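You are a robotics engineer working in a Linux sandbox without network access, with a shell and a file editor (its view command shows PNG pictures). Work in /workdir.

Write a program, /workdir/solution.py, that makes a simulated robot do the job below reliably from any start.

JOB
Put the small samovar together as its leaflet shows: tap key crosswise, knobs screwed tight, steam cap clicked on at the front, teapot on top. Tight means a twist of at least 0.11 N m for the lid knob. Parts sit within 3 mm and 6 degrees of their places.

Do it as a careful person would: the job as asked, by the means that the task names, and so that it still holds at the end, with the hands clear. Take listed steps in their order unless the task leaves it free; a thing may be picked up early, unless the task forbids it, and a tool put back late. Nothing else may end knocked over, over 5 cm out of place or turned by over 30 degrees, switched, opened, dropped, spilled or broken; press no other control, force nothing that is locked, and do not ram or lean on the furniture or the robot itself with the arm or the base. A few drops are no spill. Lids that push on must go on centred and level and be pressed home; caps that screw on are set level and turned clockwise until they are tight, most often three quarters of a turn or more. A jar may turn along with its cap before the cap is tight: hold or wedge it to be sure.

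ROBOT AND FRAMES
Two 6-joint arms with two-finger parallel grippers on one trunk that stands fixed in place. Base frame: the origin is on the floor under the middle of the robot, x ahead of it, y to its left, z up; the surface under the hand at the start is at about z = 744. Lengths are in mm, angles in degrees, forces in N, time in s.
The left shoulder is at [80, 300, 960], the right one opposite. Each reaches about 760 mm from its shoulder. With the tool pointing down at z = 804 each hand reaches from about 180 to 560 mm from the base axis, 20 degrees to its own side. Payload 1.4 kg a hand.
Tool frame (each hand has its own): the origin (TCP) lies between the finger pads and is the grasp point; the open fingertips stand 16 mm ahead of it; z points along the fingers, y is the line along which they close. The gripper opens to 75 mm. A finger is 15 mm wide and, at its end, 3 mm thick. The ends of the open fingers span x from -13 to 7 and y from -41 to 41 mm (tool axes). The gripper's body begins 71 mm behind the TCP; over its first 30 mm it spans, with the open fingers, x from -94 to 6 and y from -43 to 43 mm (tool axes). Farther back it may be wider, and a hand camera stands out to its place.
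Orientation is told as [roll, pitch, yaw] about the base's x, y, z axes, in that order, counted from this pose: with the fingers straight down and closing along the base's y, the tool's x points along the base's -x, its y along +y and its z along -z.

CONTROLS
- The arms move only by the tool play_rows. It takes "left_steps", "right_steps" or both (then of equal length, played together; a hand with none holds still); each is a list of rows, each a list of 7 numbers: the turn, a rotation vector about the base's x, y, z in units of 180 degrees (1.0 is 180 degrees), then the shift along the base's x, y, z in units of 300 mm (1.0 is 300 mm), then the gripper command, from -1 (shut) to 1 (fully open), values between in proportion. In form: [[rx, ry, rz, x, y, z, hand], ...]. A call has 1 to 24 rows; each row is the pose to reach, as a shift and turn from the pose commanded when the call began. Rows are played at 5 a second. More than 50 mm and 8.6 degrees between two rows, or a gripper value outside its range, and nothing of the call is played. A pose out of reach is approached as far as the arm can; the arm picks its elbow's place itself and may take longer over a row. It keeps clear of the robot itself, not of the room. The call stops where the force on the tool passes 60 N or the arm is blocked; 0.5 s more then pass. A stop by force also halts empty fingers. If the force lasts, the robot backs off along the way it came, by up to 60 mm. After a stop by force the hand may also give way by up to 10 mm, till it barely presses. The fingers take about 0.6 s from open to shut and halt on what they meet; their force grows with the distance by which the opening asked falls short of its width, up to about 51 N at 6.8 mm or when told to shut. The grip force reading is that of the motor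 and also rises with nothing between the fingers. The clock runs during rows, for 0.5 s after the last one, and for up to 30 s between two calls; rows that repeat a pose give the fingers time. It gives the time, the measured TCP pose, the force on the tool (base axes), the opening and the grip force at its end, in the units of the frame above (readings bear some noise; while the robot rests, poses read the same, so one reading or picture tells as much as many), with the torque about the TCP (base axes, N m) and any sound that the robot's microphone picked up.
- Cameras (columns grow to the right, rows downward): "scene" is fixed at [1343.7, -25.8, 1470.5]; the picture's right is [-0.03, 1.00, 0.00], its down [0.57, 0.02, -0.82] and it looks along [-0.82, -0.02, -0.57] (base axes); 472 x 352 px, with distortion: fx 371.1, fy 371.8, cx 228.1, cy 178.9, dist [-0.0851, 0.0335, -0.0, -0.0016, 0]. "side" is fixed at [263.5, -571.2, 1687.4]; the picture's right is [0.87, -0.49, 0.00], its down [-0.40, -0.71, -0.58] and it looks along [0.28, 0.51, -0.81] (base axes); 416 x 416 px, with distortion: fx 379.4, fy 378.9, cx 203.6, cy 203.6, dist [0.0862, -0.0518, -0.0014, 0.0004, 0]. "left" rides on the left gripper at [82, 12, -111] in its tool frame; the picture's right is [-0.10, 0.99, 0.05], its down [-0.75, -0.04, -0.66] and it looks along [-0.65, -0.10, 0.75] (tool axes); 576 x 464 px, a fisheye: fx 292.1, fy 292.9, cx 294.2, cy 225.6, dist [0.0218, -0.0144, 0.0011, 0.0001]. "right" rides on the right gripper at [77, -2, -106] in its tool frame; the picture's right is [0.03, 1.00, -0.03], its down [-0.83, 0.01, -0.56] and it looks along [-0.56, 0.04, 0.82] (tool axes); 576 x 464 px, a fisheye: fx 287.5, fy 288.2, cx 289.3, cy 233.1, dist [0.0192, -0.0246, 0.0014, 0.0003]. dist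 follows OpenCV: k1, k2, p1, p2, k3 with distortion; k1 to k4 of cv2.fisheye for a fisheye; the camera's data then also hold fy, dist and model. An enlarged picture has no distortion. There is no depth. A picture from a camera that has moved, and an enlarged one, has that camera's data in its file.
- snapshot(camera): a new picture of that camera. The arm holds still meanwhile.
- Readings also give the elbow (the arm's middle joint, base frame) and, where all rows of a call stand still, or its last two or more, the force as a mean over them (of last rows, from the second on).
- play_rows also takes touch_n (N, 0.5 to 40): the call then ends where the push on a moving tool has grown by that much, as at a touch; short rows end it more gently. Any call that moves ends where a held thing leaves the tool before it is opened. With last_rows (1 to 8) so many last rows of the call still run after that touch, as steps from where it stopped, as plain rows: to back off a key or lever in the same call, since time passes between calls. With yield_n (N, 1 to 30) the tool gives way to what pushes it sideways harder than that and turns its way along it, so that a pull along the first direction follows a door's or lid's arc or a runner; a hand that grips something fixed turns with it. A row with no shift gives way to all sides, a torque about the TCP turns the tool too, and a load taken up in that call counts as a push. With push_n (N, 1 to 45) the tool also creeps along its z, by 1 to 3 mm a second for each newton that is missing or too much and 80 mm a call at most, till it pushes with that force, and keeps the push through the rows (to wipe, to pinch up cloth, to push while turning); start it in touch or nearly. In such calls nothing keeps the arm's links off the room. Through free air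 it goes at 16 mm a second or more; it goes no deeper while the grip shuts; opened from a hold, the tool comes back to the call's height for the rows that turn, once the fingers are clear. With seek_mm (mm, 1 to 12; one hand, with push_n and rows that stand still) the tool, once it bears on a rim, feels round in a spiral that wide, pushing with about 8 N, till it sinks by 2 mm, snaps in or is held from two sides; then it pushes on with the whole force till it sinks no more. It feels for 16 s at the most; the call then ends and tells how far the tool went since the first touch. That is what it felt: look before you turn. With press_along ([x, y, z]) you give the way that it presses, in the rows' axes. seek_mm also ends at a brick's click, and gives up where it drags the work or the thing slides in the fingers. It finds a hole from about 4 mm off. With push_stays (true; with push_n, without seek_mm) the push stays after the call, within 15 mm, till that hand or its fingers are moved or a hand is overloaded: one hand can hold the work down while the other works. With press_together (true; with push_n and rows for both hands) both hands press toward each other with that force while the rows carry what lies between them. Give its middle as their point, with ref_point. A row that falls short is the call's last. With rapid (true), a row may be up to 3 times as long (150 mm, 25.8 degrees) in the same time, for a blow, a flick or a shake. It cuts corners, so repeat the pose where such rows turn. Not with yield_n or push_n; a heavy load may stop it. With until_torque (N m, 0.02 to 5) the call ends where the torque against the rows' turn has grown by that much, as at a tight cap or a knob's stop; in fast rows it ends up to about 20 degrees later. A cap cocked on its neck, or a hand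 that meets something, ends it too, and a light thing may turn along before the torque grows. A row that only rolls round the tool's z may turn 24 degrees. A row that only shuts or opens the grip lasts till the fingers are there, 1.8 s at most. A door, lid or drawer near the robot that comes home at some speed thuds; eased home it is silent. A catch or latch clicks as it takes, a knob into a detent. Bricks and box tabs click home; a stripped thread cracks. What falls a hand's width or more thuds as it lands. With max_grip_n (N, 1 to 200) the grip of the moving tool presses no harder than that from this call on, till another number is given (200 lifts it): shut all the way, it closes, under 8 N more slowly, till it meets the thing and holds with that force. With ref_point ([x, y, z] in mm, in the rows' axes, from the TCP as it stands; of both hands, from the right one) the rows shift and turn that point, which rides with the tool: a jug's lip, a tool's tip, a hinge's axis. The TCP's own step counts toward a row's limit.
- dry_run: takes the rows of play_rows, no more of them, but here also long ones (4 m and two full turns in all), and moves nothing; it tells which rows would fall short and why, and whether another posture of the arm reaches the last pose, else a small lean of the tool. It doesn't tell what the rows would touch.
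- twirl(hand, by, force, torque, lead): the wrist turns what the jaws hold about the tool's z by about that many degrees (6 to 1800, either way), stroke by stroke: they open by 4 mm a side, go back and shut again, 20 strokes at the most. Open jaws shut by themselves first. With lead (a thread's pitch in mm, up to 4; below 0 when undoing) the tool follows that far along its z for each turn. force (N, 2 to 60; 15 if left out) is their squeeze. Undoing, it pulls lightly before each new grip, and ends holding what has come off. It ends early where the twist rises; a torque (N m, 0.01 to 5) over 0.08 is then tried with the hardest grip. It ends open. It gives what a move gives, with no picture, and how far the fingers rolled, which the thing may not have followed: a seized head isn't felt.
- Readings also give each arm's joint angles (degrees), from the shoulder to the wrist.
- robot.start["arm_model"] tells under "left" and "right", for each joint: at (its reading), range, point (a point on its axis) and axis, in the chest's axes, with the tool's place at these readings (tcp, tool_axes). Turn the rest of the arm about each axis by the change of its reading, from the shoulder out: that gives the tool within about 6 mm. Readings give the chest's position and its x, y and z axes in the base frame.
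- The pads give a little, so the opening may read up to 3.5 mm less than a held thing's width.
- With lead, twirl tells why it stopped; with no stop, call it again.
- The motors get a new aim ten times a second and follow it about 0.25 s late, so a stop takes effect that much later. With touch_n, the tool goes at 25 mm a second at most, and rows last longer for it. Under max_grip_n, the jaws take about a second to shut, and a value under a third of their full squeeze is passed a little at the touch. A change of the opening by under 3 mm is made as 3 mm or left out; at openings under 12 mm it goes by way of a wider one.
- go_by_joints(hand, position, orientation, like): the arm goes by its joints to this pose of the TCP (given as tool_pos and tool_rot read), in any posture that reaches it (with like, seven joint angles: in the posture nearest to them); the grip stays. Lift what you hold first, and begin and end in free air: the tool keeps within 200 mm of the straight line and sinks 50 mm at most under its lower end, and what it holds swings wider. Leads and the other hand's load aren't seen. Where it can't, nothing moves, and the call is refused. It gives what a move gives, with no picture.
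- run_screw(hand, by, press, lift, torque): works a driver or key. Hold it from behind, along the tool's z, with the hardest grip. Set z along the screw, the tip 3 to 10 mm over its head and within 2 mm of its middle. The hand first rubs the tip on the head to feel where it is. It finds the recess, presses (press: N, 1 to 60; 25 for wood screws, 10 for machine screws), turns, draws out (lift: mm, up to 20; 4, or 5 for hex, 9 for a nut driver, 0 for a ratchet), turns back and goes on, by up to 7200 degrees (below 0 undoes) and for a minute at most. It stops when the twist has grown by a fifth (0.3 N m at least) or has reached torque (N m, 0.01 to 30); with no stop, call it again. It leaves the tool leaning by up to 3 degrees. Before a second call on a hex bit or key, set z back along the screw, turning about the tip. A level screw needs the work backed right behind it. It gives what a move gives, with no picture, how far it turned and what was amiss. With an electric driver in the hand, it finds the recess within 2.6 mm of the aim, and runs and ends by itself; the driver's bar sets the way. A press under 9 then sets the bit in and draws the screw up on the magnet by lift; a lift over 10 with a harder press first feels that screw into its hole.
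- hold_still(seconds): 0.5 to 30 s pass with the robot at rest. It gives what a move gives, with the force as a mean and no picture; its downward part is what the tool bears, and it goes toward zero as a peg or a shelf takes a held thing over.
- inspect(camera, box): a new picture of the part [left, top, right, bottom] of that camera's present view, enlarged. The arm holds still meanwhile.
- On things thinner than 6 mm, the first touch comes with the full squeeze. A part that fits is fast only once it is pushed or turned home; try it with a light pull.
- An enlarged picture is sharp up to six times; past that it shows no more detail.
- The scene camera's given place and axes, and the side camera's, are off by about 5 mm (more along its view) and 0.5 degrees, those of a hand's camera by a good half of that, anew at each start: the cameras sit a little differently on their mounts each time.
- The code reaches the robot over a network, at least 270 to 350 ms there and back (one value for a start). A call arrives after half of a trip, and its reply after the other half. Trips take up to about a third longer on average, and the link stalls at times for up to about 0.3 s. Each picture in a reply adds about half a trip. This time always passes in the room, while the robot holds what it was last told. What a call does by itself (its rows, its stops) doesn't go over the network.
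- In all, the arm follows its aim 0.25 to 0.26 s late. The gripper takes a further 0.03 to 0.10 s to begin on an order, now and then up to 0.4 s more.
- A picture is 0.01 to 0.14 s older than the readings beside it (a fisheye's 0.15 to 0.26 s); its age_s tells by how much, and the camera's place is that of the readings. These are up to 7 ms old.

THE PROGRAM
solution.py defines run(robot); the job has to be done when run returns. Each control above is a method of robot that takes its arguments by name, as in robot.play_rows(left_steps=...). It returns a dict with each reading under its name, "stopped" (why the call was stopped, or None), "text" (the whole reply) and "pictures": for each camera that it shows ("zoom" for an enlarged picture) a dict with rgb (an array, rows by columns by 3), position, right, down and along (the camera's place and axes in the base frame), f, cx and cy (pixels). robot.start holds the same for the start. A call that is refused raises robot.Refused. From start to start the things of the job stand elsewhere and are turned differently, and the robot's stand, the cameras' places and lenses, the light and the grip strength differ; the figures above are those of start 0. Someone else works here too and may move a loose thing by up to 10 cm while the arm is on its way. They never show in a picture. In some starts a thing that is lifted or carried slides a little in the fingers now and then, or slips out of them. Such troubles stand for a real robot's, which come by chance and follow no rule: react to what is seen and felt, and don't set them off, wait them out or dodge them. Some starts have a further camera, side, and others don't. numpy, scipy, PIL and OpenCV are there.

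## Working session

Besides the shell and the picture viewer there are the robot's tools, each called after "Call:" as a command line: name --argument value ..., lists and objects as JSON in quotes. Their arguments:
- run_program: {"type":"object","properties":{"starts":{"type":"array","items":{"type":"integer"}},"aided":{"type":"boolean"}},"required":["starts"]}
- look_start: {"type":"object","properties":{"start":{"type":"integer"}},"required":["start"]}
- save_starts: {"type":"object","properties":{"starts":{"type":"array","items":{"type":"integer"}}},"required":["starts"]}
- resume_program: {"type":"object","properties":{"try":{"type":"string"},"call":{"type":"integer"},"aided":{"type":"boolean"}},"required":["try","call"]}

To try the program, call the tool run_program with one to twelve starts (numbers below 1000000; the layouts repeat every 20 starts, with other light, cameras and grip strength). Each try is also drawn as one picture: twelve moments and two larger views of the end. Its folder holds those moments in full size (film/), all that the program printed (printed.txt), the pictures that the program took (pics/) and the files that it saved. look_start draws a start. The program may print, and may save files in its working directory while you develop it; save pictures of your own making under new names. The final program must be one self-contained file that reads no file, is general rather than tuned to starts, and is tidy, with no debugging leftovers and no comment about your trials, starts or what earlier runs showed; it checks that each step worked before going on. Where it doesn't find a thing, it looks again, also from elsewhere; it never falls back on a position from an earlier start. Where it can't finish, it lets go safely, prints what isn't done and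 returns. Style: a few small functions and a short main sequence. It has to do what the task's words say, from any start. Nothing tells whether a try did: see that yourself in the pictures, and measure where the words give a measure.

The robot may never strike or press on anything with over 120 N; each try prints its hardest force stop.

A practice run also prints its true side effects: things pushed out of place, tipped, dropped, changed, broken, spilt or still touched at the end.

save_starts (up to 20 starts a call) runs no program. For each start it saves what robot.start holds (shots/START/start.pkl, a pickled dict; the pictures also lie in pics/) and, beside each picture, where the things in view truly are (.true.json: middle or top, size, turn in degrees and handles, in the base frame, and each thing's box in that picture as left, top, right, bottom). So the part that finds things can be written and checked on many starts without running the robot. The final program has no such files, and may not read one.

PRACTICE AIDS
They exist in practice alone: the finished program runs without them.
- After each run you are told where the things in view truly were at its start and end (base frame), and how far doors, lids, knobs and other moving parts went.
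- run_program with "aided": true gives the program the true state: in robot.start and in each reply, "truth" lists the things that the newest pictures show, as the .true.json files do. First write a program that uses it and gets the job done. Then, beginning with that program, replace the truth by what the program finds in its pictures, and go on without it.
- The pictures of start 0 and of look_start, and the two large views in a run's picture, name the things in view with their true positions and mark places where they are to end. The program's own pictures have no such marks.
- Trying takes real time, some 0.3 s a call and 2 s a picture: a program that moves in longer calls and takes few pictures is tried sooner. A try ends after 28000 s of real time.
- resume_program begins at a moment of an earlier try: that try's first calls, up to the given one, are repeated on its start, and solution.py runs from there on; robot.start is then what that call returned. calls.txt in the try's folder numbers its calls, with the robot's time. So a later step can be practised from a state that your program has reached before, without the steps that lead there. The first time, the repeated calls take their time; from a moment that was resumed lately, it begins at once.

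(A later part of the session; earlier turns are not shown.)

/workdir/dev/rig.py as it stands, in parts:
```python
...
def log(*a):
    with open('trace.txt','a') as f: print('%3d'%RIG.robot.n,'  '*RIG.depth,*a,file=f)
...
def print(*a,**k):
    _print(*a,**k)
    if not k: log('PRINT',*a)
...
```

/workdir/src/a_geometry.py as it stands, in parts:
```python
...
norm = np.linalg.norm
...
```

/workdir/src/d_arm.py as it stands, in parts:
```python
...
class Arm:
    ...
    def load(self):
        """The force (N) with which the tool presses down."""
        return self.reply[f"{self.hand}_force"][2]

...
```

```bash
cd /workdir && cat src/g_sight.py
```

```text
# ---------------------------------------------------------------- finding things

FAIR, GOOD = 0.25, 0.42


def in_sight(picture, points):
    """The pixels of some points, and which of the points the picture shows."""
    pixels = picture.project(points)
    seen = ((pixels > 0) & (pixels < picture.size - 1)).all(1)
    for shape, place in picture.blockers:
        seen[seen] = ~shape.hides(apply(inv(place), points[seen]), apply(inv(place), picture.pose[:3, 3]))
    return np.round(pixels).astype(int), seen


def tinted(picture, thing, pixels):
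    return TINTS[thing.tint](*picture.rgb[pixels[:, 1], pixels[:, 0]].T.astype(float))


def likeness(picture, thing, T):
    """From 0 to 1: how much of a thing would be in sight at this pose, and how far the picture has its colour there."""
    centre = apply(T, thing.shape.centre)
    if norm(centre - picture.pose[:3, 3]) > 500 and any(norm(centre - place) < 15 for place in thing.not_at):
        return 0.0
    pixels, seen = in_sight(picture, apply(T, thing.shape.core.skin))
    return min(tinted(picture, thing, pixels[seen]).sum() / len(seen) / 0.7, 1.0)


def resting_spread(T, height=0.8):
    """How far the pose of a thing that rests on the table may be from one that was guessed."""
    return [30, 30, height, 1.5, 1.5, 30] if T[2, 2] > 0.99 else [30, 30, max(height, 2.5), 10, 10, 20]


def search(bench, picture, thing, middle, reach, height=0.8):
    """The best fit of a thing that rests, in any of its ways, within reach of a point of the table."""
    picture, shape = bench.blocked(picture, thing), bench.figure(thing)
    cell = max(0.14 * norm(picture.pose[:3, 3] - middle), shape.radius)
    count = int(np.ceil(2 * reach / cell))
    steps = (np.arange(count) - (count - 1) / 2) * 2 * reach / count
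    places = [np.r_[middle[:2] + [x, y], bench.level + BOARD_TOP * bool(thing.grips)] for x in steps for y in steps]
    best = Fit(np.eye(4))
    for tilt in thing.tilts:
        period = 360 if tilt else 0 if shape.marks else thing.period
        guesses = [thing.resting(tilt, turn, place) for place in places for turn in np.arange(0, period or 1, 15)]
        starts = []
        for T, _ in candidates(picture, shape.core, guesses, 1.2 * reach / count, level=True)[:200]:
            if len(starts) < 8 and likeness(picture, thing, T) > 0.5:
                starts.append(2 * [bench.grounded(thing, T, picture.pose[:3, 3])])
        fit = locate([picture], shape, starts, lambda T: resting_spread(T, height), 180,
                     lambda f: f.match * likeness(picture, thing, f.pose))
        fit.match *= likeness(picture, thing, fit.pose)
        best = max(best, fit, key=lambda f: f.match)
    return best


def view_of(bench, camera, point, radius):
    """An enlarged picture from a fixed camera."""
    lens = bench.fixed[camera]
    picture = enlarge(bench.robot, camera, lens, apply(inv(lens.pose), point), radius)
    picture.pose[:3, 3], picture.blockers = lens.pose[:3, 3], [(TRUNK, np.eye(4))]
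    return picture


def find_samovar(bench):
    """Finds the samovar, and with it the table's height. The fixed cameras' places are made to agree on it."""
    fits, middle, first = {}, np.array([460.0, -50.0, bench.level + 60]), bench.body.pose is None
    height = 12 if first else 0.8
    for camera in bench.fixed:
        rough = search(bench, view_of(bench, camera, middle, 360), bench.body, middle, 270, height)
        if rough.match > 0.1:
            place = apply(rough.pose, BODY.core.centre)
            fits[camera] = search(bench, view_of(bench, camera, place, 150), bench.body, place, 50, height)
    best = max(fits.values(), key=lambda f: f.match, default=Fit(np.eye(4)))
    if best.match > FAIR:
        bench.update(bench.body, upright(best.pose, BODY))
    elif first:
        raise Trouble("the samovar is not to be seen")
    if first:
        bench.level = best.pose[2, 3]
        for camera, fit in fits.items():
            bench.fixed[camera].pose[:3, 3] += gap(fit.pose, best.pose)[:3] * (fit.match > FAIR)


def find_board(bench, board, side):
    """Finds the blue board on one side of the samovar by its colour, then by its edges."""
    middle = np.r_[bench.body.pose[:2, 3] + [0, 300 * side], bench.level + BOARD_TOP]
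    steps = np.arange(-260, 261, 4.0)
    grid = middle + np.array([(x, y, 0) for y in steps for x in steps])
    votes, pictures = np.zeros(len(grid), np.float32), []
    for camera in bench.fixed:
        pictures.append(bench.blocked(view_of(bench, camera, middle, 300), board))
        pixels, seen = in_sight(pictures[-1], grid)
        votes[seen] += tinted(pictures[-1], board, pixels[seen]) - 0.25
    found = []
    for turn in range(-180, 0, 3):
        inside = (abs(apply(spin(-turn), grid - middle)[:, :2]) < [102, 135]).all(1)
        scores = cv2.filter2D(votes.reshape(len(steps), -1), -1, np.float32(inside).reshape(len(steps), -1),
                              borderType=cv2.BORDER_CONSTANT)
        found.append((scores.max(), turn, scores.argmax()))
    _, turn, k = max(found)
    T = pose(rot(turn * UP), grid[k] - BOARD_TOP * UP)
    board.pose = refine(pictures[:1], board.shape, T, T, [5, 5, 0.5, 0.2, 0.2, 2], (3, 2, 1.5, 1)).pose


def upright(T, shape):
    """A pose stood upright about the shape's middle."""
    return about(apply(T, shape.centre), rotvec(swing(T[:3, 2], UP))) @ T


def see(bench, arm, thing, reach=8.0, turns=0, detail=None, anchor=True):
    """Looks at a standing thing with a hand's camera. With anchor that puts the hand's pose right, else the thing's.

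    reach and turns tell how far it may be from where it is thought to be; detail is a ball to enlarge as well.
    """
    shape, standing = bench.figure(thing), thing.pose[2, 2] > 0.98
    pictures = [bench.blocked(arm.look(thing.centre, 0.9 * shape.radius + reach), thing)]
    twists = (0,) if standing or not turns else (0, -14, 14, 166, 180, 194)
    guesses = [about(thing.centre, twist * UP) @ thing.pose for twist in twists]
    spread = np.r_[np.full(3, reach), 3, 3, 5] if standing else np.r_[np.full(3, reach), 3 + np.full(3, min(turns, 7))]
    fit, before = fit_near(pictures[0], shape, guesses, reach, spread, turns * standing), arm.pose
    if fit.match < FAIR:
        return fit
    if detail:
        pictures.append(bench.blocked(arm.look(apply(fit.pose @ inv(thing.pose), detail[0]), detail[1]), thing))
        fit = refine(pictures, shape, explore(pictures, shape, fit.pose, fit.pose, spread, 2.5), fit.pose, spread, (1.5, 1.0), 400)
    if standing:
        doubt = np.linalg.inv(fit.information + np.diag(1 / spread ** 2))[3:5, 3:5]
        arm.learn_level(fit.pose[:3, 2], 6 * doubt + 0.15 * np.eye(2))
        for picture in pictures:
            picture.move(arm.pose @ inv(before))
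        T = arm.pose @ inv(before) @ fit.pose
        fit = refine(pictures, shape, T, upright(T, shape), [reach, reach, reach, 0.3, 0.3, 5], (1.5, 1.0), 400)
    step = anchor * (apply(thing.pose, shape.core.centre) - apply(fit.pose, shape.core.centre))
    if norm(arm.offset + step) > 40:
        step[:2] = 0
    arm.offset = arm.offset + step
    bench.update(thing, thing.unspun(shift(*step) @ fit.pose, thing.pose))
    return fit


def see_held(bench, arm, reach=3.0):
    """Looks at the thing in a hand and notes how it sits between the fingers."""
    thing, tool = arm.held, arm.pose
    picture = bench.blocked(arm.look(apply(tool @ arm.hold, thing.shape.centre), 0.9 * thing.shape.radius + reach + 4), thing)
    axes = np.kron(np.eye(2), tool[:3, :3])
    spread = axes @ np.diag([reach, 1.5, reach, 2, 4 + reach / 2, 2]) ** 2 @ axes.T
    pivots = (0, -10, 10) if reach > 5 else (0,)
    fit = fit_near(picture, thing.shape, [tool @ pose(rot([0, a, 0])) @ arm.hold for a in pivots], reach, spread, 12)
    if fit.match > FAIR:
        arm.hold = thing.unspun(inv(arm.pose) @ fit.pose, arm.hold)
    return fit


def find(bench, thing):
    """Finds a loose part with the fixed cameras: where it was last, or by its board."""
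    best = Fit(np.eye(4))
    for place, camera in itertools.product([thing.home.pose[:3, 3], *thing.last_near], bench.fixed):
        place = np.r_[place[:2], bench.level]
        if (camera, *place) not in bench.views:
            bench.views[(camera, *place)] = view_of(bench, camera, place, 200)
        best = max(best, search(bench, bench.views[(camera, *place)], thing, place, 175), key=lambda f: f.match)
        if best.match > GOOD:
            break
    if best.match > (GOOD if thing.sure else FAIR):
        thing.pose, thing.sure = best.pose, best.match > GOOD
    return best


def find_nearby(bench, arm, thing, place, reach):
    """Looks for a loose part near a place with a hand's camera. Tells whether it is there."""
    place = np.r_[place[:2], bench.level + BOARD_TOP]
    fit = search(bench, arm.look(place, reach + thing.shape.radius), thing, place, reach, 5)
    if fit.match > GOOD - 0.07:
        thing.pose = fit.pose
    return thing.pose is fit.pose


def survey(bench):
    """Finds everything on the table, the large things first."""
    bench.views.clear()
    find_samovar(bench)
    for board, side in zip(bench.boards, (1, -1)):
        find_board(bench, board, side)
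    for thing in sorted(bench.parts, key=lambda t: -t.shape.radius):
        if not thing.seated and not bench.holder(thing):
            find(bench, thing)
```

```bash
cd /workdir && cat src/h_steps.py
```

```text
# ---------------------------------------------------------------- handling

TIGHT = 0.11  # N m
THREAD = 1080  # about as many degrees take a knob down its stud


def parking(arm):
    return aimed(65 * arm.side, 25, [230, 630 * arm.side, 1060])


def make_way(arm):
    """Takes an arm from its starting pose up and out of the cameras' view."""
    up = aimed(heading(arm.pose[:3, 3] - arm.base), 25, [*arm.pose[:2, 3], 1060])
    arm.follow(glide([arm.pose, up, aimed(30 * arm.side, 25, [370, 480 * arm.side, 1060]), parking(arm)], arm.base), 45)


def travel(bench, arm, goal):
    """Takes a hand to a goal by a clear way."""
    arm.follow(route(bench, arm, goal), 40)


def park(bench, arm):
    if norm(gap(arm.pose, parking(arm))[:3]) > 60:
        travel(bench, arm, parking(arm))


def get_bearings(bench, arm):
    """Learns an arm's errors from a look at the samovar, before it goes near anything."""
    base = bench.body.pose[:3, 3]
    for turn in (25, -20):
        bearing = heading(base - arm.base) + turn
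        tools = np.array([aimed(bearing, 35, base + rot(bearing * UP) @ [-back, 0, 290]) for back in range(120, 400, 10)])
        travel(bench, arm, tools[np.minimum(posture(arm.base, tools)[0], 6).argmax()])
        if arm.finger_match < 0.33:
            arm.find_fingers()
        if see(bench, arm, bench.body, 45, 180).match > FAIR:
            arm.knows_errors = True


def take_hold(arm, thing, tool, width):
    """Shuts the fingers on a thing, at a tool pose close by."""
    if not arm.settle(tool, 1.0):
        raise Trouble("the fingers have met something")
    hold = inv(arm.pose) @ thing.pose
    arm.set_grip(0, max_grip_n=thing.squeeze)
    if abs(arm.opening + 1.5 - width) > 3.5:
        arm.set_grip(width + PLAY)
        raise Trouble("the fingers have missed it")
    arm.held, arm.hold, arm.width = thing, hold, width


def lookout(bench, place):
    """The arm and the tool pose that give the clearest view of a place on the table."""
    options, obstacles = [], bench.obstacles(with_boards=False)
    for arm in bench.arms:
        tools = np.array([aimed(heading(place - arm.base) + turn, lean, place) @ shift(-18, 0, -172)
                          for turn in range(-80, 81, 20) for lean in range(-30, 51, 10)])
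        sight = place + np.linspace(0.15, 0.9, 12)[:, None] * ((tools @ arm.mount)[:, None, :3, 3] - place)
        room = np.minimum(posture(arm.base, tools)[0], clearance(bench, arm, tools, WIDE_OPEN, obstacles)[:, 0] - 15)
        merit = room + 0.3 * distance_of(sight, np.zeros(12), obstacles) - 20 * tools[:, 2, 2] - norm(place - arm.base) / 50
        options += [(m, arm, tool) for m, tool in zip(merit[room > 4], tools[room > 4])]
    return max(options, key=lambda option: option[0], default=(0, None, None))[1:]


def call_up(bench, arm):
    """Gets an arm ready for work, and the other one out of its way."""
    park(bench, bench.arms[arm is bench.arms[0]])
    if not arm.knows_errors:
        get_bearings(bench, arm)


def seek(bench, thing):
    """Looks for a missing part with the hands' cameras, in the likeliest places first."""
    hints = [*thing.last_near, thing.home.pose[:3, 3]]
    places = [np.r_[hints[0][:2] + [x, y], bench.level] for x in range(-360, 361, 120) for y in range(-600, 601, 120)]
    places.sort(key=lambda place: min(norm((place - hint)[:2]) for hint in hints))
    for place in [p for p in places if 170 < p[0] < 720 and norm((p - bench.body.pose[:3, 3])[:2]) > 45][:14]:
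        arm, tool = lookout(bench, place)
        if arm:
            call_up(bench, arm)
            travel(bench, arm, tool)
            if find_nearby(bench, arm, thing, place, 90):
                return
    raise Trouble("it is nowhere to be seen")


def make_out(bench, arm, thing, reach):
    """Finds a part with the camera of a hand that has come for it."""
    if thing.seated:
        misfit(bench, arm, thing, reach)
    elif see(bench, arm, thing, reach, 180).match < FAIR:
        if not any(find_nearby(bench, arm, thing, thing.centre, wider) for wider in (45, 120)):
            thing.not_at.append(thing.centre)
            thing.lose(thing.centre)
            raise Trouble("it is not where it was")
    thing.sure = True


def misfit(bench, arm, thing, reach=15.0):
    """Looks at a seated part and at what it sits on. Gives the step from its seat to where it is."""
    if see(bench, arm, thing.parent, reach, 25).match < FAIR:
        raise Trouble(f"the {thing.parent.name} is not where it was")
    if see(bench, arm, thing, 6, 25, anchor=False).match < FAIR:
        if not thing.sure:
            thing.lose(thing.centre)
        thing.sure = False
        raise Trouble("it is not to be seen on its seat")
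    error = gap(thing.goal, thing.pose)
    return np.r_[error[:3], wrap(error[5], thing.period) if thing.period else 0]


def approach(bench, thing, planner):
    """Brings a hand, with open fingers, just short of the grasp that a planner picks. Gives the planner's move."""
    for reach in (25, 15, 15, 15, 15):
        move, expected = planner(bench, thing), thing.pose
        if move.cost > 50:
            raise Trouble("no grasp is in reach")
        arm = move.arm
        call_up(bench, arm)
        travel(bench, arm, vantage(thing.pose @ move.grasp, move.width))
        arm.set_grip(move.width + PLAY)
        make_out(bench, arm, thing, reach)
        if norm(gap(expected, thing.pose)) < 5:
            break
    else:
        raise Trouble("it does not lie still")
    travel(bench, arm, backed_off(thing.pose @ move.grasp, move.width, 26))
    arm.settle(backed_off(thing.pose @ move.grasp, move.width, 22), 2.0)
    if see(bench, arm, thing).match < FAIR:
        raise Trouble("it is not to be seen from close by")
    arm.creep(backed_off(thing.pose @ move.grasp, move.width, 20))
    return move


def pick(bench, thing):
    """Takes a part up for its next move, and gives that move."""
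    move = approach(bench, thing, plan)
    take_hold(move.arm, thing, thing.pose @ move.grasp, move.width)
    thing.seated = False
    move.arm.move(raised(move.arm.pose, 32))
    see_held(bench, move.arm, 6)
    return move


def placing(bench, arm, goal, rise, skews=(0,)):
    """The pose, of all that look like a goal or are skewed from it, in which the held thing is easiest to set down."""
    goals = np.array([[goal @ spin(skew + turn) for turn in range(0, 360, arm.held.period or 5)] for skew in skews])
    costs = [awkwardness(bench, arm, arm.held, alike[0], alike @ inv(arm.hold), arm.width, rise) + SKEW_COST * bool(skew)
             for skew, alike in zip(skews, goals)]
    return goals.reshape(-1, 4, 4)[np.argmin(costs)]


def let_go(bench, arm):
    """Takes back any push and opens the fingers."""
    thing = arm.held
    if not thing.seated:
        thing.pose = arm.pose @ arm.hold
    arm.ease()
    arm.held = None
    arm.set_grip(arm.width + PLAY)


def release(bench, arm):
    """Lets go of the held thing and draws the hand back."""
    if arm.held:
        let_go(bench, arm)
    arm.creep(arm.pose, backed_off(arm.pose, arm.width, 30), vantage(arm.pose, arm.width))


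def set_down(bench, arm, goal):
    """Sets the held thing down for a new grasp."""
    goal = placing(bench, arm, goal, 30)
    travel(bench, arm, raised(goal, 25) @ inv(arm.hold))
    see_held(bench, arm, 6)
    arm.settle(raised(goal, 10) @ inv(arm.hold), 1.2)
    arm.lower(goal @ inv(arm.hold), 12)
    release(bench, arm)


def line_up(bench, arm):
    """Brings the held part just over its seat. Gives the pose that it is to have there."""
    thing = arm.held
    turn = inv(thing.goal) @ placing(bench, arm, thing.goal, thing.depth + 25, thing.skews)

    def over(height):
        return raised(thing.goal @ turn, thing.depth + height) @ inv(arm.hold)

    travel(bench, arm, over(30))
    for reach in (20, 5, 5, 5):
        seen = see_held(bench, arm, min(reach, 8)), see(bench, arm, thing.parent, reach, 10, (thing.goal[:3, 3] + thing.depth * UP, 35))
        if min(fit.match for fit in seen) < FAIR:
            raise Trouble("it is not to be seen over its seat")
        in_line = reach == 5 and norm(gap(arm.pose, over(7))[:2]) < 2.5
        arm.settle(over(7), 0.7 if in_line else 1.2)
        if in_line:
            break
    return thing.goal @ turn


def insert(bench, arm):
    """Lowers the held part into its seat, as far as it goes without force, and feels round if it does not sink in."""
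    thing = arm.held
    for attempt, distance in enumerate((0, 0, 1.3, 1.3, 1.3, 2.2, 2.2, 2.2, 2.2)):
        aside = shift(*(rot(137.5 * attempt * UP) @ [distance, 0, 0]))
        goal = raised(line_up(bench, arm), thing.rest)
        left = arm.lower(aside @ goal @ inv(arm.hold), 0 if thing.loose_fit else 12)
        if left < 2.5:
            thing.pose, thing.seated = goal, True
            return
        arm.move(raised(arm.pose, max(thing.depth - thing.rest - left, 0) + 14))
    raise Trouble("it does not go into its seat")


def seat(bench, thing):
    """Takes a loose part to its seat, by way of stopovers if need be. Gives the arm that has set it there."""
    if thing.pose is None:
        seek(bench, thing)
    for _ in range(4):
        if not bench.holder(thing):
            move = pick(bench, thing)
            if move.stopover is not None:
                set_down(bench, move.arm, move.stopover)
    arm = bench.holder(thing)
    if not arm:
        raise Trouble("no grasp suits its seat")
    insert(bench, arm)
    release(bench, arm)
    return arm


def stroke(bench, arm, sweep, drift):
    """Turns the held knob clockwise and leads it back by its drift. Near the thread's end it goes in short steps and
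    presses the samovar to the table. Tells whether the twist has stayed over TIGHT."""
    knob, start = arm.held, arm.pose
    angle, excess = 0, 0.0
    while angle < sweep + 10 * (excess > 0):
        free = THREAD - 30 - knob.turned
        step = min(free, sweep - angle) if free > 0 else 4 if excess else 8
        arm.creep(*[shift(*(-drift * a / sweep)) @ about(knob.centre, -a * UP) @ start for a in range(angle, angle + step + 1, 2)],
                  push=steadying(bench, knob, 7 if free > 0 else 18))
        angle, knob.turned = angle + step, knob.turned + step
        excess = max(excess + arm.twist - TIGHT, 0) * (free <= 0)
        if excess > 0.15:
            return True
    return False


def screw_tight(bench, knob):
    """Turns a knob that sits on its stud, stroke by stroke, till it is tight. Gives the arm."""
    move = approach(bench, knob, plan_strokes)
    arm, place = move.arm, knob.centre
    while knob.turned < 2 * THREAD:
        take_hold(arm, knob, knob.pose @ move.grasp, move.width)
        knob.tight = stroke(bench, arm, move.sweep, (knob.centre - place)[:2])
        if knob.tight:
            release(bench, arm)
            return arm
        let_go(bench, arm)
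        arm.follow([about(knob.centre, -a * UP) @ knob.pose @ move.grasp for a in range(move.sweep, -1, -5)], 9)
        if see(bench, arm, knob, anchor=False).match < FAIR:
            raise Trouble("it is not to be seen on its stud")
    knob.turned = THREAD
    raise Trouble("it does not come tight")


def press_home(bench, cap):
    """Presses the steam cap onto its vent, harder and harder till it clicks. Gives the arm.

    The grip slackens along with the push, so that the fingers cannot prise the cap off again.
    """
    move = approach(bench, cap, plan_press)
    arm = move.arm
    take_hold(arm, cap, cap.pose @ move.grasp, move.width)
    tool, force = raised(arm.pose, -2), 0
    while force < 8 or not bench.clicked and force < 60 and arm.load < 46:
        force += 4
        arm.play(arm.rows([tool], 4, steadying(bench, cap, force)))
    for force in range(force - 4, -1, -4):
        arm.play(arm.rows([tool], 4, steadying(bench, cap, force)), max_grip_n=force + 4)
    release(bench, arm)
    if not bench.clicked:
        raise Trouble("it has not clicked on")
    cap.pose = cap.goal
    return arm


def straighten(bench, thing, turn):
    """Turns a seated part about its axis. Gives the arm."""
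    move = approach(bench, thing, partial(plan_turn, turn=turn))
    take_hold(move.arm, thing, thing.pose @ move.grasp, move.width)
    move.arm.settle(about(thing.pose[:3, 3], turn * UP) @ move.arm.pose, 1.0)
    bench.update(thing, thing.pose @ spin(turn))
    release(bench, move.arm)
    return move.arm


def sweep_round(bench, key):
    """Turns the seated key farther than a hand can turn with it: one finger pushes a wing along. Gives the arm."""
    move = approach(bench, key, plan_sweep)
    arm, tool, wing = move.arm, key.pose @ move.grasp, key.pose[:3, 0]
    across, ahead = tool[:3, 1], np.cross(tool[:3, 1], UP)
    aside = -7.5 * across * np.sign(across @ (wing * (wing @ ahead) + 0.3 * bench.body.pose[:3, 1]))
    start = shift(*(aside - 26 * ahead)) @ tool
    arm.creep(raised(start, 20))
    arm.set_grip(25)
    arm.settle(start, 1.0)
    arm.creep(shift(*(aside + 4 * ahead)) @ tool)
    key.pose = key.pose @ spin(gap(key.pose, key.goal)[5])
    take_hold(arm, key, tool, 6)
    release(bench, arm)
    return arm


def check_seat(bench, arm, thing):
    """Makes sure that a part sits in its place, and turns it straight if need be. Gives the arm that is at it."""
    for _ in range(8):
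        *off, turn = misfit(bench, arm, thing)
        if norm(off) > 6 and not (thing.done or thing.rest):
            thing.seated = False
            raise Trouble("it does not sit in its place")
        if abs(turn) < thing.turn_tolerance:
            bench.update(thing, thing.goal @ spin(turn))
            return arm
        far_off = thing is bench.key and abs(turn) > 45
        arm = sweep_round(bench, thing) if far_off else straighten(bench, thing, -np.clip(turn, -35, 35))
    raise Trouble("it does not sit straight")


def install(bench, thing):
    """Puts a part in its place, makes it fast and checks it."""
    arm = None if thing.seated else seat(bench, thing)
    if thing in bench.knobs and not thing.tight:
        arm = screw_tight(bench, thing)
    if thing is bench.cap and not bench.clicked:
        arm = press_home(bench, thing)
    arm = check_seat(bench, arm or approach(bench, thing, plan_turn).arm, thing)
    if thing in (bench.knobs[1], bench.cap):
        check_seat(bench, arm, bench.lid)


def withdraw(bench, arm):
    """Frees a hand from what it is at, and takes it out of the way."""
    for _ in range(3):
        with contextlib.suppress(Trouble, bench.robot.Refused):
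            if arm.held and not arm.held.seated:
                arm.move(raised(arm.pose, arm.held.depth + 15))
            elif norm(gap(arm.pose, parking(arm))[:3]) > 60:
                release(bench, arm)
            park(bench, arm)
            return


def persist(bench, thing):
    """Installs a part. After any trouble the hands withdraw, and everything is looked for anew."""
    while not thing.done:
        try:
            install(bench, thing)
            thing.done = True
        except (Trouble, bench.robot.Refused) as trouble:
            print(f"{thing.name}: {trouble}")
            thing.failures += 1
            if thing.failures > 6:
                raise
            for arm in bench.arms:
                withdraw(bench, arm)
            survey(bench)


def finish(bench):
    """Puts back what a hand still holds, takes the hands clear and tells what is not done."""
    for arm in bench.arms:
        with contextlib.suppress(Trouble, bench.robot.Refused):
            if arm.held and not arm.held.seated:
                set_down(bench, arm, arm.held.pose)
        withdraw(bench, arm)
    missing = [thing.name for thing in bench.parts if not thing.done]
    print("Not done: " + ", ".join(missing) if missing else "The samovar is put together.")


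def run(robot):
    bench = Bench(robot)
    try:
        for arm in bench.arms:
            make_way(arm)
        survey(bench)
        for thing in bench.parts:
            persist(bench, thing)
    except (Trouble, robot.Refused) as trouble:
        print(f"Giving up: {trouble}")
    finish(bench)
```

```bash
cd /workdir && cat dev/rig.py dev/r1.py dev/replay.py tools/fits.py tools/raw.py tools/bias.py tools/build.sh dev/mkcp.py dev/ed.py tools/track.py tools/steps.py
```

```text
# ================================================================ development rig
import os, pickle, time, traceback
from proxy import Proxy
np.set_printoptions(precision=1, suppress=True, linewidth=200)
cv2.setNumThreads(1)
TN={'samovar':'small samovar','lid board':'samovar lid board','lid':'small samovar lid','crown':'samovar crown','teapot':'spotted teapot','teapot lid':'spotted teapot lid','lid knob 1':'lid knob','lid knob 2':'lid knob'}
class Rig: pass
RIG=Rig(); RIG.last=None; RIG.depth=0
def log(*a):
    with open('trace.txt','a') as f: print('%3d'%RIG.robot.n,'  '*RIG.depth,*a,file=f)
def fmt(v): return '['+' '.join('%.1f'%x for x in v)+']'
def true_of(thing,T):
    L=[t for t in (RIG.robot.truth or []) if t['name']==TN.get(thing.name,thing.name)]
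    c=apply(T,thing.shape.centre)
    return min(L,key=lambda t:norm(t['centre']-c)) if L else None
def err(thing,T):
    t=true_of(thing,T)
    if t is None: return ''
    return 'err%s yaw%.0f tilt%.0f/%.0f'%(fmt(apply(T,thing.shape.centre)-t['centre']),wrap(heading(T[:,0])-t['yaw'],thing.period) if thing.period else 0,angle_between(T[:3,2],UP),t['tilt'])
def wrapped(name,after):
    f=globals()[name]
    def g(*a,**k):
        RIG.depth+=1
        try: r=f(*a,**k)
        finally: RIG.depth-=1
        after(r,*a,**k); return r
    globals()[name]=g
def save_fit(tag,name,fit):
    if RIG.last is None: return
    pics,shape,T=RIG.last; os.makedirs('fits',exist_ok=True)
    im=np.hstack([cv2.resize(M.draw(p,[(shape,T)],size=480),(480,480)) for p in pics]).copy()
    cv2.putText(im,'%d %s %s %.2f'%(RIG.robot.n,tag,name,fit.match),(4,16),0,.55,(255,255,0),2)
    cv2.imwrite('fits/%03d_%s_%s.jpg'%(RIG.robot.n,tag,name.replace(' ','')),im[...,::-1])
def _refine(r,pics,shape,*a,**k): RIG.last=([copy.copy(p) for p in pics],shape,r.pose)
wrapped('refine',_refine)
def _see(r,bench,arm,thing,*a,**k):
    log('see',arm.hand[0],thing.name,'%.2f/%d'%(r.match,r.points),'off',fmt(arm.offset),'slack',fmt(arm.slack[2:]),err(thing,thing.pose)); save_fit('see',thing.name,r)
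    RIG.robot.note(dict(call='see',n=RIG.robot.n,thing=thing.name,hand=arm.hand,match=r.match,rel=inv(RIG.last[0][0].pose)@RIG.last[2],tool=arm.pose,read=arm.read,mount=arm.mount,pose=thing.pose))
wrapped('see',_see)
def _held(r,bench,arm,*a,**k):
    t=arm.held; T=arm.pose@arm.hold; h=arm.hold
    log('held',t.name,'%.2f/%d'%(r.match,r.points),'hold',fmt(apply(h,t.shape.centre)),'axis',fmt(100*h[:3,2]),'to goal',fmt(np.r_[apply(inv(t.goal),T[:3,3]),rotvec(swing(UP,T[:3,2]))[:2],wrap(heading(T[:,0])-heading(t.goal[:,0]),t.period) if t.period else 0])); save_fit('held',t.name,r)
    RIG.robot.note(dict(call='held',n=RIG.robot.n,thing=t.name,hand=arm.hand,match=r.match,rel=inv(RIG.last[0][0].pose)@RIG.last[2],tool=arm.pose,read=arm.read,mount=arm.mount,pose=T))
wrapped('see_held',_held)
wrapped('find',lambda r,b,t,*a,**k:log('find',t.name,'%.2f'%r.match,err(t,r.pose)))
wrapped('find_samovar',lambda r,b:log('samovar',err(b.body,b.body.pose),'level %.1f'%b.level))
wrapped('find_board',lambda r,b,t,s:log(t.name,err(t,t.pose)))
wrapped('plan',lambda m,b,t:log('plan',t.name,m.arm.hand,'lean',m.lean,'w',m.width,'cost %.1f'%m.cost,'stopover'*(m.stopover is not None)))
_play=Arm.play
def play(s,aims,**o):
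    steps=[gap(s.aim,T) for T in aims]
    try: r=_play(s,aims,**o)
    except Trouble as e: log('TROUBLE',e,s.reply['stopped']); raise
    R=s.reply; h=s.hand
    extra=[l for l in R['text'].split('\n') if l and not l.startswith(('time_s','left','right','chest'))]
    if RIG.quiet and not extra: return r
    log('play',h[0],len(steps),fmt(steps[-1]),o or '','g%.0f'%s.grip,'-> open %.1f'%s.opening,'F',fmt(R[h+'_force']),'Mz %.2f'%R[h+'_moment'][2],*extra); return r
Arm.play=play
RIG.quiet=0
def quiet(name):
    f=getattr(Arm,name)
    def g(s,T,*a,**k):
        RIG.quiet+=1; n=RIG.robot.n
        try: r=f(s,T,*a,**k)
        finally: RIG.quiet-=1
        log(name,s.hand[0],'x%d'%(RIG.robot.n-n),'left',fmt(gap(s.pose,T)),'sag',fmt(s.sag[:3]),'' if r is True else r if r is False else '%.1f'%r); return r
    setattr(Arm,name,g)
quiet('settle'); quiet('lower')
_creep=Arm.creep
def creep(s,*path,push=None,**k):
    if push is None: return _creep(s,*path,**k)
    RIG.quiet+=push is not None
    try: _creep(s,*path,push=push,**k)
    finally: RIG.quiet-=push is not None
    if push is not None: log('push',fmt(gap(path[-1],s.pose)[[0,1,2,5]]),'F',fmt(s.reply[s.hand+'_force']),'Mz',s.reply[s.hand+'_moment'][2],truths(TN.get(s.held.name,s.held.name) if s.held else 'steam cap','small samovar lid','small samovar',near=s.pose[:3,3]))
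Arm.creep=creep
ARM_KEYS='sag aim width offset slack doubt mount told_mount hold grip knows_errors finger_match'.split()
def state(b):
    return dict(n=RIG.robot.n,level=b.level,sounds=list(b.sounds),things={t.name:{k:getattr(t,k) for k in('pose','seated','sure','done','turned','last_near','tight')} for t in(b.body,*b.boards,*b.parts)},
           arms=[{**{k:getattr(a,k) for k in ARM_KEYS},'read':a.read,'opening':a.opening,'held':a.held and a.held.name} for a in b.arms])
def restore(b,d):
    b.level=d['level']; b.sounds[:]=d.get('sounds',[]); N={t.name:t for t in(b.body,*b.boards,*b.parts)}
    for n,v in d['things'].items(): N[n].__dict__.update(v)
    for a,v in zip(b.arms,d['arms']): a.__dict__.update(v); a.held=N.get(v['held'])
    return N
def checkpoint(b,tag,**extra):
    pickle.dump(dict(state(b),start=RIG.start,extra=extra),open('cp_%03d.pkl'%RIG.robot.n,'wb')); log('=== checkpoint',tag)
def cased(name):
    f=globals()[name]
    def g(b,arm,*a,**k):
        s=state(b); r=f(b,arm,*a,**k)
        RIG.robot.note(dict(call='case',fn=name,hand=arm.hand,args=[x.name if isinstance(x,Thing) else x for x in a],kw=k,before=s,after=state(b),match=r.match)); return r
    globals()[name]=g
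cased('see'); cased('see_held')
def begin(robot,resume=None):
    RIG.robot=robot=Proxy(robot); RIG.start={'pictures':robot.start['pictures']} if not resume else None
    if not resume: return Bench(robot),None
    d=pickle.load(open(resume,'rb')); RIG.start=d['start']; robot.n=d['n']
    now=robot.hold_still(seconds=0.5); robot.start={**now,**d['start']}
    Arm.find_fingers=lambda s:None
    b=Bench(robot); restore(b,d)
    return b,d['extra']
def truths(*names,near=np.zeros(3)):
    L=[min(c,key=lambda t:norm(t['centre']-near)) for n in names for c in [[t for t in RIG.robot.truth or [] if t['name']==n]] if c]
    return ' | '.join('%d %d %d y%d t%d'%(*t['centre'],t['yaw'],t['tilt']) for t in L)

def _mis(r,b,arm,t,*a,**k):
    log('MISFIT',t.name,fmt(r),'true',truths(TN.get(t.name,t.name),near=t.centre),'/',truths(TN.get(t.parent.name,t.parent.name)),'/',truths('small samovar'))
wrapped('misfit',_mis)
for _n in('plan_turn','plan_press','plan_strokes','plan_sweep'): wrapped(_n,lambda m,b,t,_n=_n,**k:log(_n,t.name,m.arm.hand,'lean',m.lean,'cost %.1f'%m.cost,getattr(m,'sweep','')))
wrapped('find_nearby',lambda r,b,a,t,*x:(log('nearby',t.name,r,r and err(t,t.pose)),save_fit('near',t.name,Fit(None,r))))
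wrapped('screw_tight',lambda r,b,t:log('TIGHT',t.name,t.turned))
wrapped('withdraw',lambda r,b,a:log('withdrawn',a.hand))
wrapped('survey',lambda r,b:checkpoint(b,'survey'))
wrapped('seat',lambda r,b,t:checkpoint(b,t.name+' seated'))
wrapped('persist',lambda r,b,t:(checkpoint(b,t.name+' done'),log('time',RIG.robot.st['time_s'],'real %d'%(time.time()-RIG.t0),'cpu %d'%time.process_time())))
RIG.t0=time.time()
_print=print
def print(*a,**k):
    _print(*a,**k)
    if not k: log('PRINT',*a)
_install=install
def install(b,t):
    if t.failures>RIG.patience: t.failures=99; raise Trouble('enough')
    _install(b,t)
RIG.patience=3
def trial(robot,names=None,resume=None):
    b,_=begin(robot,resume)
    try:
        if not resume:
            for a in b.arms: make_way(a)
            survey(b)
        for t in b.parts:
            if not names or t.name in names: persist(b,t)
    except (Trouble,robot.Refused) as e: print('Giving up',e)
    except Exception: log(traceback.format_exc()); raise
    finish(b)
def run(robot):
    k=int(os.getcwd().split('start')[-1])
    trial(robot,['tap key'] if k in (21,41,61) else None)
import os; os.environ['OPENBLAS_NUM_THREADS']='1'
import sys,glob,time; sys.path[:0]=['/workdir/dev','/workdir']
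os.makedirs('/tmp/rp',exist_ok=True); os.chdir('/tmp/rp')
import solution as S
from solution import *
from vis import tile
S.save_fit=lambda *a:None; S.log=lambda *a:None
def entries(path):
    with open(path,'rb') as f:
        while 1:
            try: yield pickle.load(f)
            except (EOFError,pickle.UnpicklingError): return
def dec(p): return {**p,'rgb':cv2.imdecode(p['rgb'],1)}
class Fake:
    n=0; truth=None
    def note(s,e): pass
    def snapshot(s,camera): return {'pictures':{camera:dec(s.snaps[camera])}}
    def inspect(s,**k): s.last=s.queue.pop(0) if s.queue else s.last; return {'pictures':{'zoom':dec(s.last)}}
Arm.find_fingers=lambda s:None
def cases(runs,pick=lambda c:True):
    for f in sorted(sum((glob.glob(f'/workdir/runs/{r.replace("_","_start")}{"" if "_" in r else "*"}/log.pks') for r in runs),[])):
        R=Fake(); R.snaps={}; pics=[]; b=None
        for e in entries(f):
            R.truth=e.get('truth') or R.truth
            if e['call']=='snapshot': R.snaps[e['cam']]=e['pic']; R.start={**e['st'],'pictures':{}}
            if e['call']=='inspect': pics=pics[-5:]+[e]
            if e['call']=='case':
                k=HANDS.index(e['hand']); e['thing']=e['args'][0] if e['fn']!='see_held' else e['before']['arms'][k]['held']
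                e['id']=f.split('/')[3].replace('start','')+':%d'%e['after']['n']; e['seated']=e['before']['things'][e['thing']]['seated']
                if not pick(e): continue
                RIG.robot=R; b=b or Bench(R); N=restore(b,e['before']); R.queue=[p['pic'] for p in pics if p['n']>e['before']['n']]
                t=time.process_time()
                e['fit']=getattr(S,e['fn'])(b,b.arms[k],*[N[a] if isinstance(a,str) else a for a in e['args']],**e['kw'])
                e['time']=time.process_time()-t; e['last']=RIG.last; e['b']=b; e['arm']=b.arms[k]; e['obj']=N[e['thing']]; e['truth']=R.truth
                yield e
def overlay(e,k=0,size=500):
    pics,shape,T=e['last']; im=M.draw(pics[k],[(shape,T)],size=size); cv2.putText(im,'%s %.2f'%(e['id'],e['fit'].match),(4,16),0,.55,(255,255,0),2); return im
if __name__=='__main__':
    G={}
    for e in cases(sys.argv[1].split(','),eval('lambda c:'+(sys.argv[2] if len(sys.argv)>2 else 'True'))):
        G.setdefault((e['fn'],e['thing'].rstrip('12 '),e['seated']),[]).append((e['match'],e['fit'].match,e['time'],e['id']))
    for k,v in sorted(G.items()):
        a=np.array([x[:3] for x in v]); print(*k,len(v),'old %.3f new %.3f t %.1f'%tuple(a.mean(0)),'worst',*['%s %.2f'%(x[3],x[1]) for x in sorted(v,key=lambda x:x[1])[:3]])
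import sys,glob,cv2,numpy as np
sys.path.insert(0,'/workdir/dev')
from vis import tile
ims=[]; sc=.8; cols=4
for a in sys.argv[1:]:
    if a[0]=='x': sc=float(a[1:]); cols=int(3.3/sc); continue
    run,ns=a.split(':')
    for n in ns.split(','):
        for f in sorted(glob.glob(f'/workdir/runs/{run.replace("_","_start")}/fits/{int(n):03d}_*')):
            im=cv2.imread(f)[...,::-1]; ims+=[im[:,k:k+480] for k in range(0,im.shape[1],480)]
tile(ims,'/tmp/o.jpg',min(cols,len(ims)),sc)
import sys,cv2,pickle,numpy as np
sys.path.insert(0,'/workdir/dev')
from vis import tile
ims=[]; size=600; crop=1.; cols=3
for a in sys.argv[1:]:
    if a[0]=='s': size=int(a[1:]); cols=max(1,1600//size); continue
    if a[0]=='c': crop=float(a[1:]); continue
    run,ns=a.split(':'); ns=[int(n) for n in ns.split(',')]
    f=open(f'/workdir/runs/{run.replace("_","_start")}/log.pks','rb')
    while 1:
        try: e=pickle.load(f)
        except EOFError: break
        if 'pic' in e and e['n'] in ns:
            im=cv2.imdecode(e['pic']['rgb'],1); h,w=im.shape[:2]; r=int(min(h,w)*crop/2)
            im=im[h//2-r:h//2+r,w//2-r:w//2+r]
            if e['cam'] in('left','right'): im=im[::-1,::-1]
            ims.append(cv2.resize(im,(size,size),interpolation=cv2.INTER_CUBIC))
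tile(ims,'/tmp/o.jpg',min(cols,len(ims)),1)
import sys,glob,pickle,numpy as np,collections
seat={'lid knob 1':('lid',[-52.6,0,13]),'lid knob 2':('lid',[52.6,0,13]),'steam cap':('lid',[0,-48,13]),'tap key':('samovar',[0,-102.1,65.6]),'lid':('samovar',[0,0,146]),'crown':('lid',[0,0,31]),'teapot':('lid',[0,0,62]),'teapot lid':('teapot',[0,0,53])}
R=collections.defaultdict(list)
for d in sorted(glob.glob('/workdir/runs/%s*'%sys.argv[1])):
    f=open(d+'/log.pks','rb'); last=None
    while 1:
        try: e=pickle.load(f)
        except EOFError: break
        if e['call']!='see': continue
        if last and e['thing'] in seat and last['thing']==seat[e['thing']][0] and e['n']-last['n']==1 and min(e['match'],last['match'])>.25:
            p=(last['pose']@np.r_[seat[e['thing']][1],1])[:3]; v=e['pose'][:3,3]-p; los=p-(e['tool']@e['mount'])[:3,3]
            a=los*[1,1,0]; el=np.degrees(np.arctan2(-los[2],np.linalg.norm(a))); a/=np.linalg.norm(a)
            R[e['thing'].rstrip(' 12')].append((el,v@a,v@np.cross([0,0,1],a),v[2],np.linalg.norm(los)))
        last=e
for k,v in R.items():
    v=np.array(sorted(v)); print(k,len(v),'median',np.median(v,0).round(1),'sd',v.std(0).round(1)); print('    ',' '.join('%d:%.1f/%.1f'%tuple(x[:3]) for x in v))
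#!/bin/bash
# usage: build.sh [dev tail file]
cd /workdir
cat src/a_geometry.py src/b_dev.py src/c_vision.py src/d_arm.py $(ls src/[e-z]_*.py 2>/dev/null) "$@" > solution.py
python -c "import solution"
import sys,pickle,glob
d='/workdir/runs/'+sys.argv[1].replace('_','_start'); n=int(sys.argv[2]); f=open(d+'/log.pks','rb'); st=None
while 1:
    try: e=pickle.load(f)
    except EOFError: break
    if e['call']=='case' and e['after']['n']==n: st=e['after']
c=pickle.load(open(sorted(glob.glob(d+'/cp_*.pkl'))[0],'rb'))
pickle.dump(dict(st,start=c['start'],extra={}),open(d+'/cp_%03d.pkl'%n,'wb')); print('ok')
def sub(p,a,b):
    p='/workdir/'+p; s=open(p).read(); assert a in s,(p,a[:60]); open(p,'w').write(s.replace(a,b))
def between(p,a,b,new):
    p='/workdir/'+p; s=open(p).read(); i=s.index(a); j=s.index(b,i+1) if b else len(s); open(p,'w').write(s[:i]+new+s[j:])
import sys,pickle,numpy as np
run=sys.argv[1]; names=sys.argv[3:]; thr=float(sys.argv[2]); last={}
f=open(f'/workdir/runs/{run.replace("_","_start")}/log.pks','rb')
while 1:
    try: e=pickle.load(f)
    except EOFError: break
    for t in e.get('truth') or []:
        if t['name'] in names:
            v=np.r_[t['centre'],t['yaw']]
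            if t['name'] not in last or abs(v-last[t['name']]).max()>thr: print(e['n'],'t%d'%e['st']['time_s'],t['name'],v.astype(int),t['tilt']); last[t['name']]=v
import sys; sys.path.insert(0,'/workdir/dev')
import pickle,numpy as np
from scipy.spatial.transform import Rotation as Ro
fmt=lambda v:'['+' '.join('%.1f'%x for x in v)+']'
run,h,a,b=sys.argv[1:5]; names=sys.argv[5:]; P0=None
f=open(f'/workdir/runs/{run.replace("_","_start")}/log.pks','rb')
while 1:
    try: e=pickle.load(f)
    except EOFError: break
    if e['call']=='play_rows' and int(a)<=e['n']<=int(b) and h+'_steps' in e['args']:
        st=e['st']; P=np.array(st[h+'_tool_pos']); R=Ro.from_euler('xyz',st[h+'_tool_rot'],degrees=True)
        if P0 is None: P0,R0=P,R
        r=np.array(e['args'][h+'_steps'])
        print(e['n'],len(r),'at',fmt(np.r_[P-P0,(R*R0.inv()).as_rotvec(degrees=True)]),'o',st[h+'_opening'],'F',fmt(st[h+'_force']),*['| %d %d %d y%d t%d'%(*t['centre'],t['yaw'],t['tilt']) for n in names for t in e['truth'] or [] if t['name']==n])
```

```bash
cd /workdir && grep -n "crown done" runs/029_start13/trace.txt; awk '/crown done/{f=1} f' runs/029_start13/trace.txt | grep -v " play " | cut -c1-190 | head -50
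```

```text
590:739  === checkpoint crown done
739  === checkpoint crown done
739  time 1868.4 real 3106 cpu 76
739      plan teapot right lean 50.0 w 46.0 cost 1.4 
742      see r teapot 0.46/396 off [33.2 -7.8 -9.2] slack [0.1 1.2 1.1 -1.8] err[30.4 -12.5 -5.9] yaw-0 tilt0/0
745      settle r x2 left [-1.4 -1.2 -1.2 -0.2 0.2 0.2] sag [1.1 1.0 1.5] 
746      see r teapot 0.39/408 off [34.0 -9.1 -8.1] slack [0.1 1.2 1.1 -1.8] err[30.4 -12.5 -5.9] yaw0 tilt0/0
749      settle r x2 left [0.7 0.1 -0.2 -0.1 -0.2 0.1] sag [-0.7 0.3 -0.1] 
752      held teapot 0.41/417 hold [20.7 -0.1 28.5] axis [-76.8 -0.1 -64.1] to goal [256.6 30.4 -170.8 -0.4 0.4 -118.9]
754      held teapot 0.38/418 hold [20.7 -0.2 28.3] axis [-76.6 0.2 -64.2] to goal [3.0 -1.3 33.9 0.0 -0.0 -0.5]
755      see r lid 0.10/313 off [34.0 -9.1 -8.1] slack [0.1 1.2 1.1 -1.8] err[-1.8 -3.7 -5.5] yaw-1 tilt0/0
755    PRINT teapot: it is not to be seen over its seat
755    withdrawn left
757    withdrawn right
761      samovar err[-0.5 -4.1 -0.9] yaw0 tilt0/0 level 737.1
763      lid board err[-1.5 -3.8 -6.0] yaw0 tilt0/0
765      teapot board 
766      find teapot lid 0.76 err[1.5 -3.3 -5.8] yaw0 tilt0/0
766    === checkpoint survey
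768      held teapot 0.41/418 hold [20.7 -0.3 28.3] axis [-76.6 0.1 -64.3] to goal [2.3 0.4 35.4 -0.3 0.1 -0.5]
769      see r lid 0.09/315 off [34.0 -9.1 -8.1] slack [0.1 1.2 1.1 -1.8] err[-1.2 -4.2 -5.5] yaw-1 tilt0/0
769    PRINT teapot: it is not to be seen over its seat
769    withdrawn left
771    withdrawn right
775      samovar err[-0.5 -4.1 -0.9] yaw0 tilt0/0 level 737.1
777      lid board err[-1.5 -3.9 -6.0] yaw0 tilt0/0
779      teapot board 
780      find teapot lid 0.76 err[1.6 -3.4 -5.8] yaw0 tilt0/0
780    === checkpoint survey
782      held teapot 0.38/418 hold [20.7 -0.3 28.3] axis [-76.7 0.2 -64.2] to goal [-0.7 3.1 35.4 -0.0 -0.0 -0.5]
783      see r lid 0.09/311 off [34.0 -9.1 -8.1] slack [0.1 1.2 1.1 -1.8] err[-1.2 -4.2 -5.5] yaw-1 tilt0/0
783    PRINT teapot: it is not to be seen over its seat
783    withdrawn left
785    withdrawn right
789      samovar err[-0.5 -4.1 -0.9] yaw0 tilt0/0 level 737.1
791      lid board err[-1.5 -3.8 -6.0] yaw0 tilt0/0
793      teapot board 
794      find teapot lid 0.76 err[1.6 -3.4 -5.8] yaw0 tilt0/0
794    === checkpoint survey
796      held teapot 0.38/418 hold [20.8 -0.2 28.3] axis [-76.6 0.2 -64.2] to goal [4.1 4.1 37.1 -0.1 -0.3 -0.7]
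797      see r lid 0.09/318 off [34.0 -9.1 -8.1] slack [0.1 1.2 1.1 -1.8] err[-1.2 -4.2 -5.5] yaw-1 tilt0/0
797    PRINT teapot: it is not to be seen over its seat
797    withdrawn left
799    withdrawn right
803      samovar err[-0.5 -4.1 -0.9] yaw1 tilt0/0 level 737.1
805      lid board err[-1.4 -3.9 -6.0] yaw0 tilt0/0
807      teapot board 
808      find teapot lid 0.76 err[1.6 -3.4 -5.8] yaw0 tilt0/0
808    === checkpoint survey
808    PRINT teapot: enough
808  PRINT Giving up enough
```

```bash
cd /workdir && cat > tools/offs.py <<'EOF'
import sys,glob,re,numpy as np,collections
R=collections.defaultdict(list)
for d in sorted(sum((glob.glob('/workdir/runs/%s*/trace.txt'%r) for r in sys.argv[1:]),[])):
    last={}
    for l in open(d):
        m=re.match(r'\s*(\d+)\s+see (\w) (.*?) (0\.\d+)/\d+ off \[(.*?)\]',l)
        if not m or float(m[4])<.25: continue
        o=np.array(m[5].split(),float); h=m[2]
        if h in last and last[h][0]!=m[3]: R[m[3].rstrip(' 12')].append((np.linalg.norm((o-last[h][1])[:2]),np.linalg.norm(o[:2]),abs(o-last[h][1])[2],d.split('/')[3][:3]+'_'+d.split('start')[1].split('/')[0]+':'+m[1]))
        last[h]=(m[3],o)
for k,v in R.items():
    a=np.array([x[:3] for x in v]); print(k,len(v),'step',np.percentile(a[:,0],[50,90,97]).round(),'off',np.percentile(a[:,1],[50,90,97]).round(),'dz',np.percentile(a[:,2],[50,90,100]).round(),*['%s %.0f/%.0f'%(x[3],x[0],x[1]) for x in sorted(v,reverse=True)[:4]])
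EOF
python tools/offs.py 02 030
```

```text
tap key 33 step [ 3. 10. 15.] off [13. 16. 19.] dz [1. 3. 9.] 021_14:24 18/8 020_14:24 15/7 028_4:24 10/17 029_4:24 10/17
samovar 116 step [ 1.  6. 10.] off [10. 15. 21.] dz [0. 3. 5.] 021_14:36 18/10 020_14:36 11/5 029_8:42 10/14 021_8:39 10/14
lid 219 step [ 1.  7. 10.] off [ 9. 17. 22.] dz [0. 3. 8.] 028_0:322 20/33 021_3:155 18/13 028_15:334 16/3 021_14:243 13/11
lid knob 69 step [ 0.  8. 14.] off [11. 18. 23.] dz [0. 4. 8.] 020_14:109 18/14 028_0:302 17/18 021_3:142 14/18 029_8:153 11/18
steam cap 39 step [0. 5. 8.] off [11. 17. 20.] dz [0. 4. 6.] 021_14:231 9/17 023_4:86 8/19 023_7:74 6/6 029_13:617 5/7
crown 19 step [1. 4. 5.] off [ 8. 13. 15.] dz [0. 2. 4.] 023_4:139 5/15 029_13:703 4/3 028_15:669 4/8 028_7:515 4/8
teapot 31 step [ 1.  5. 12.] off [ 9. 12. 19.] dz [0. 3. 6.] 029_13:742 36/34 028_15:809 9/11 023_4:179 7/17 029_5:693 5/12
teapot lid 13 step [0. 5. 6.] off [10. 15. 16.] dz [0. 4. 4.] 023_4:213 7/16 028_15:795 6/1 029_0:690 3/8 029_12:599 3/9
```

```bash
cd /workdir && cat > tools/moved.py <<'EOF'
import sys,glob,pickle,numpy as np
for d in sorted(sum((glob.glob('/workdir/runs/%s*/log.pks'%r) for r in sys.argv[1:]),[])):
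    f=open(d,'rb'); last={}; out=[]
    while 1:
        try: e=pickle.load(f)
        except Exception: break
        T=e.get('truth') or []
        for t in T:
            if t['name']=='lid knob' or 'st' not in e: continue
            c=np.array(t['centre'],float); tools=[np.array(e['st'][h+'_tool_pos']) for h in('left','right')]
            dist=min(np.linalg.norm(c-p) for p in tools); n=t['name']
            if n in last and np.linalg.norm((c-last[n][0])[:2])>15 and abs(c[2]-last[n][0][2])<3 and min(dist,last[n][1])>70: out.append('%s:%d-%d %.0fmm y%d'%(n,last[n][2],e['n'],np.linalg.norm(c-last[n][0]),t['yaw']-last[n][3]))
            last[n]=(c,dist,e['n'],t['yaw'])
    if out: print(d.split('/')[3],out)
EOF
python tools/moved.py 01 02 030
```

```text
Traceback (most recent call last):
  File "/workdir/tools/moved.py", line 13, in <module>
    last[n]=(c,dist,e['n'],t['yaw'])
                           ~^^^^^^^
KeyError: 'yaw'
```

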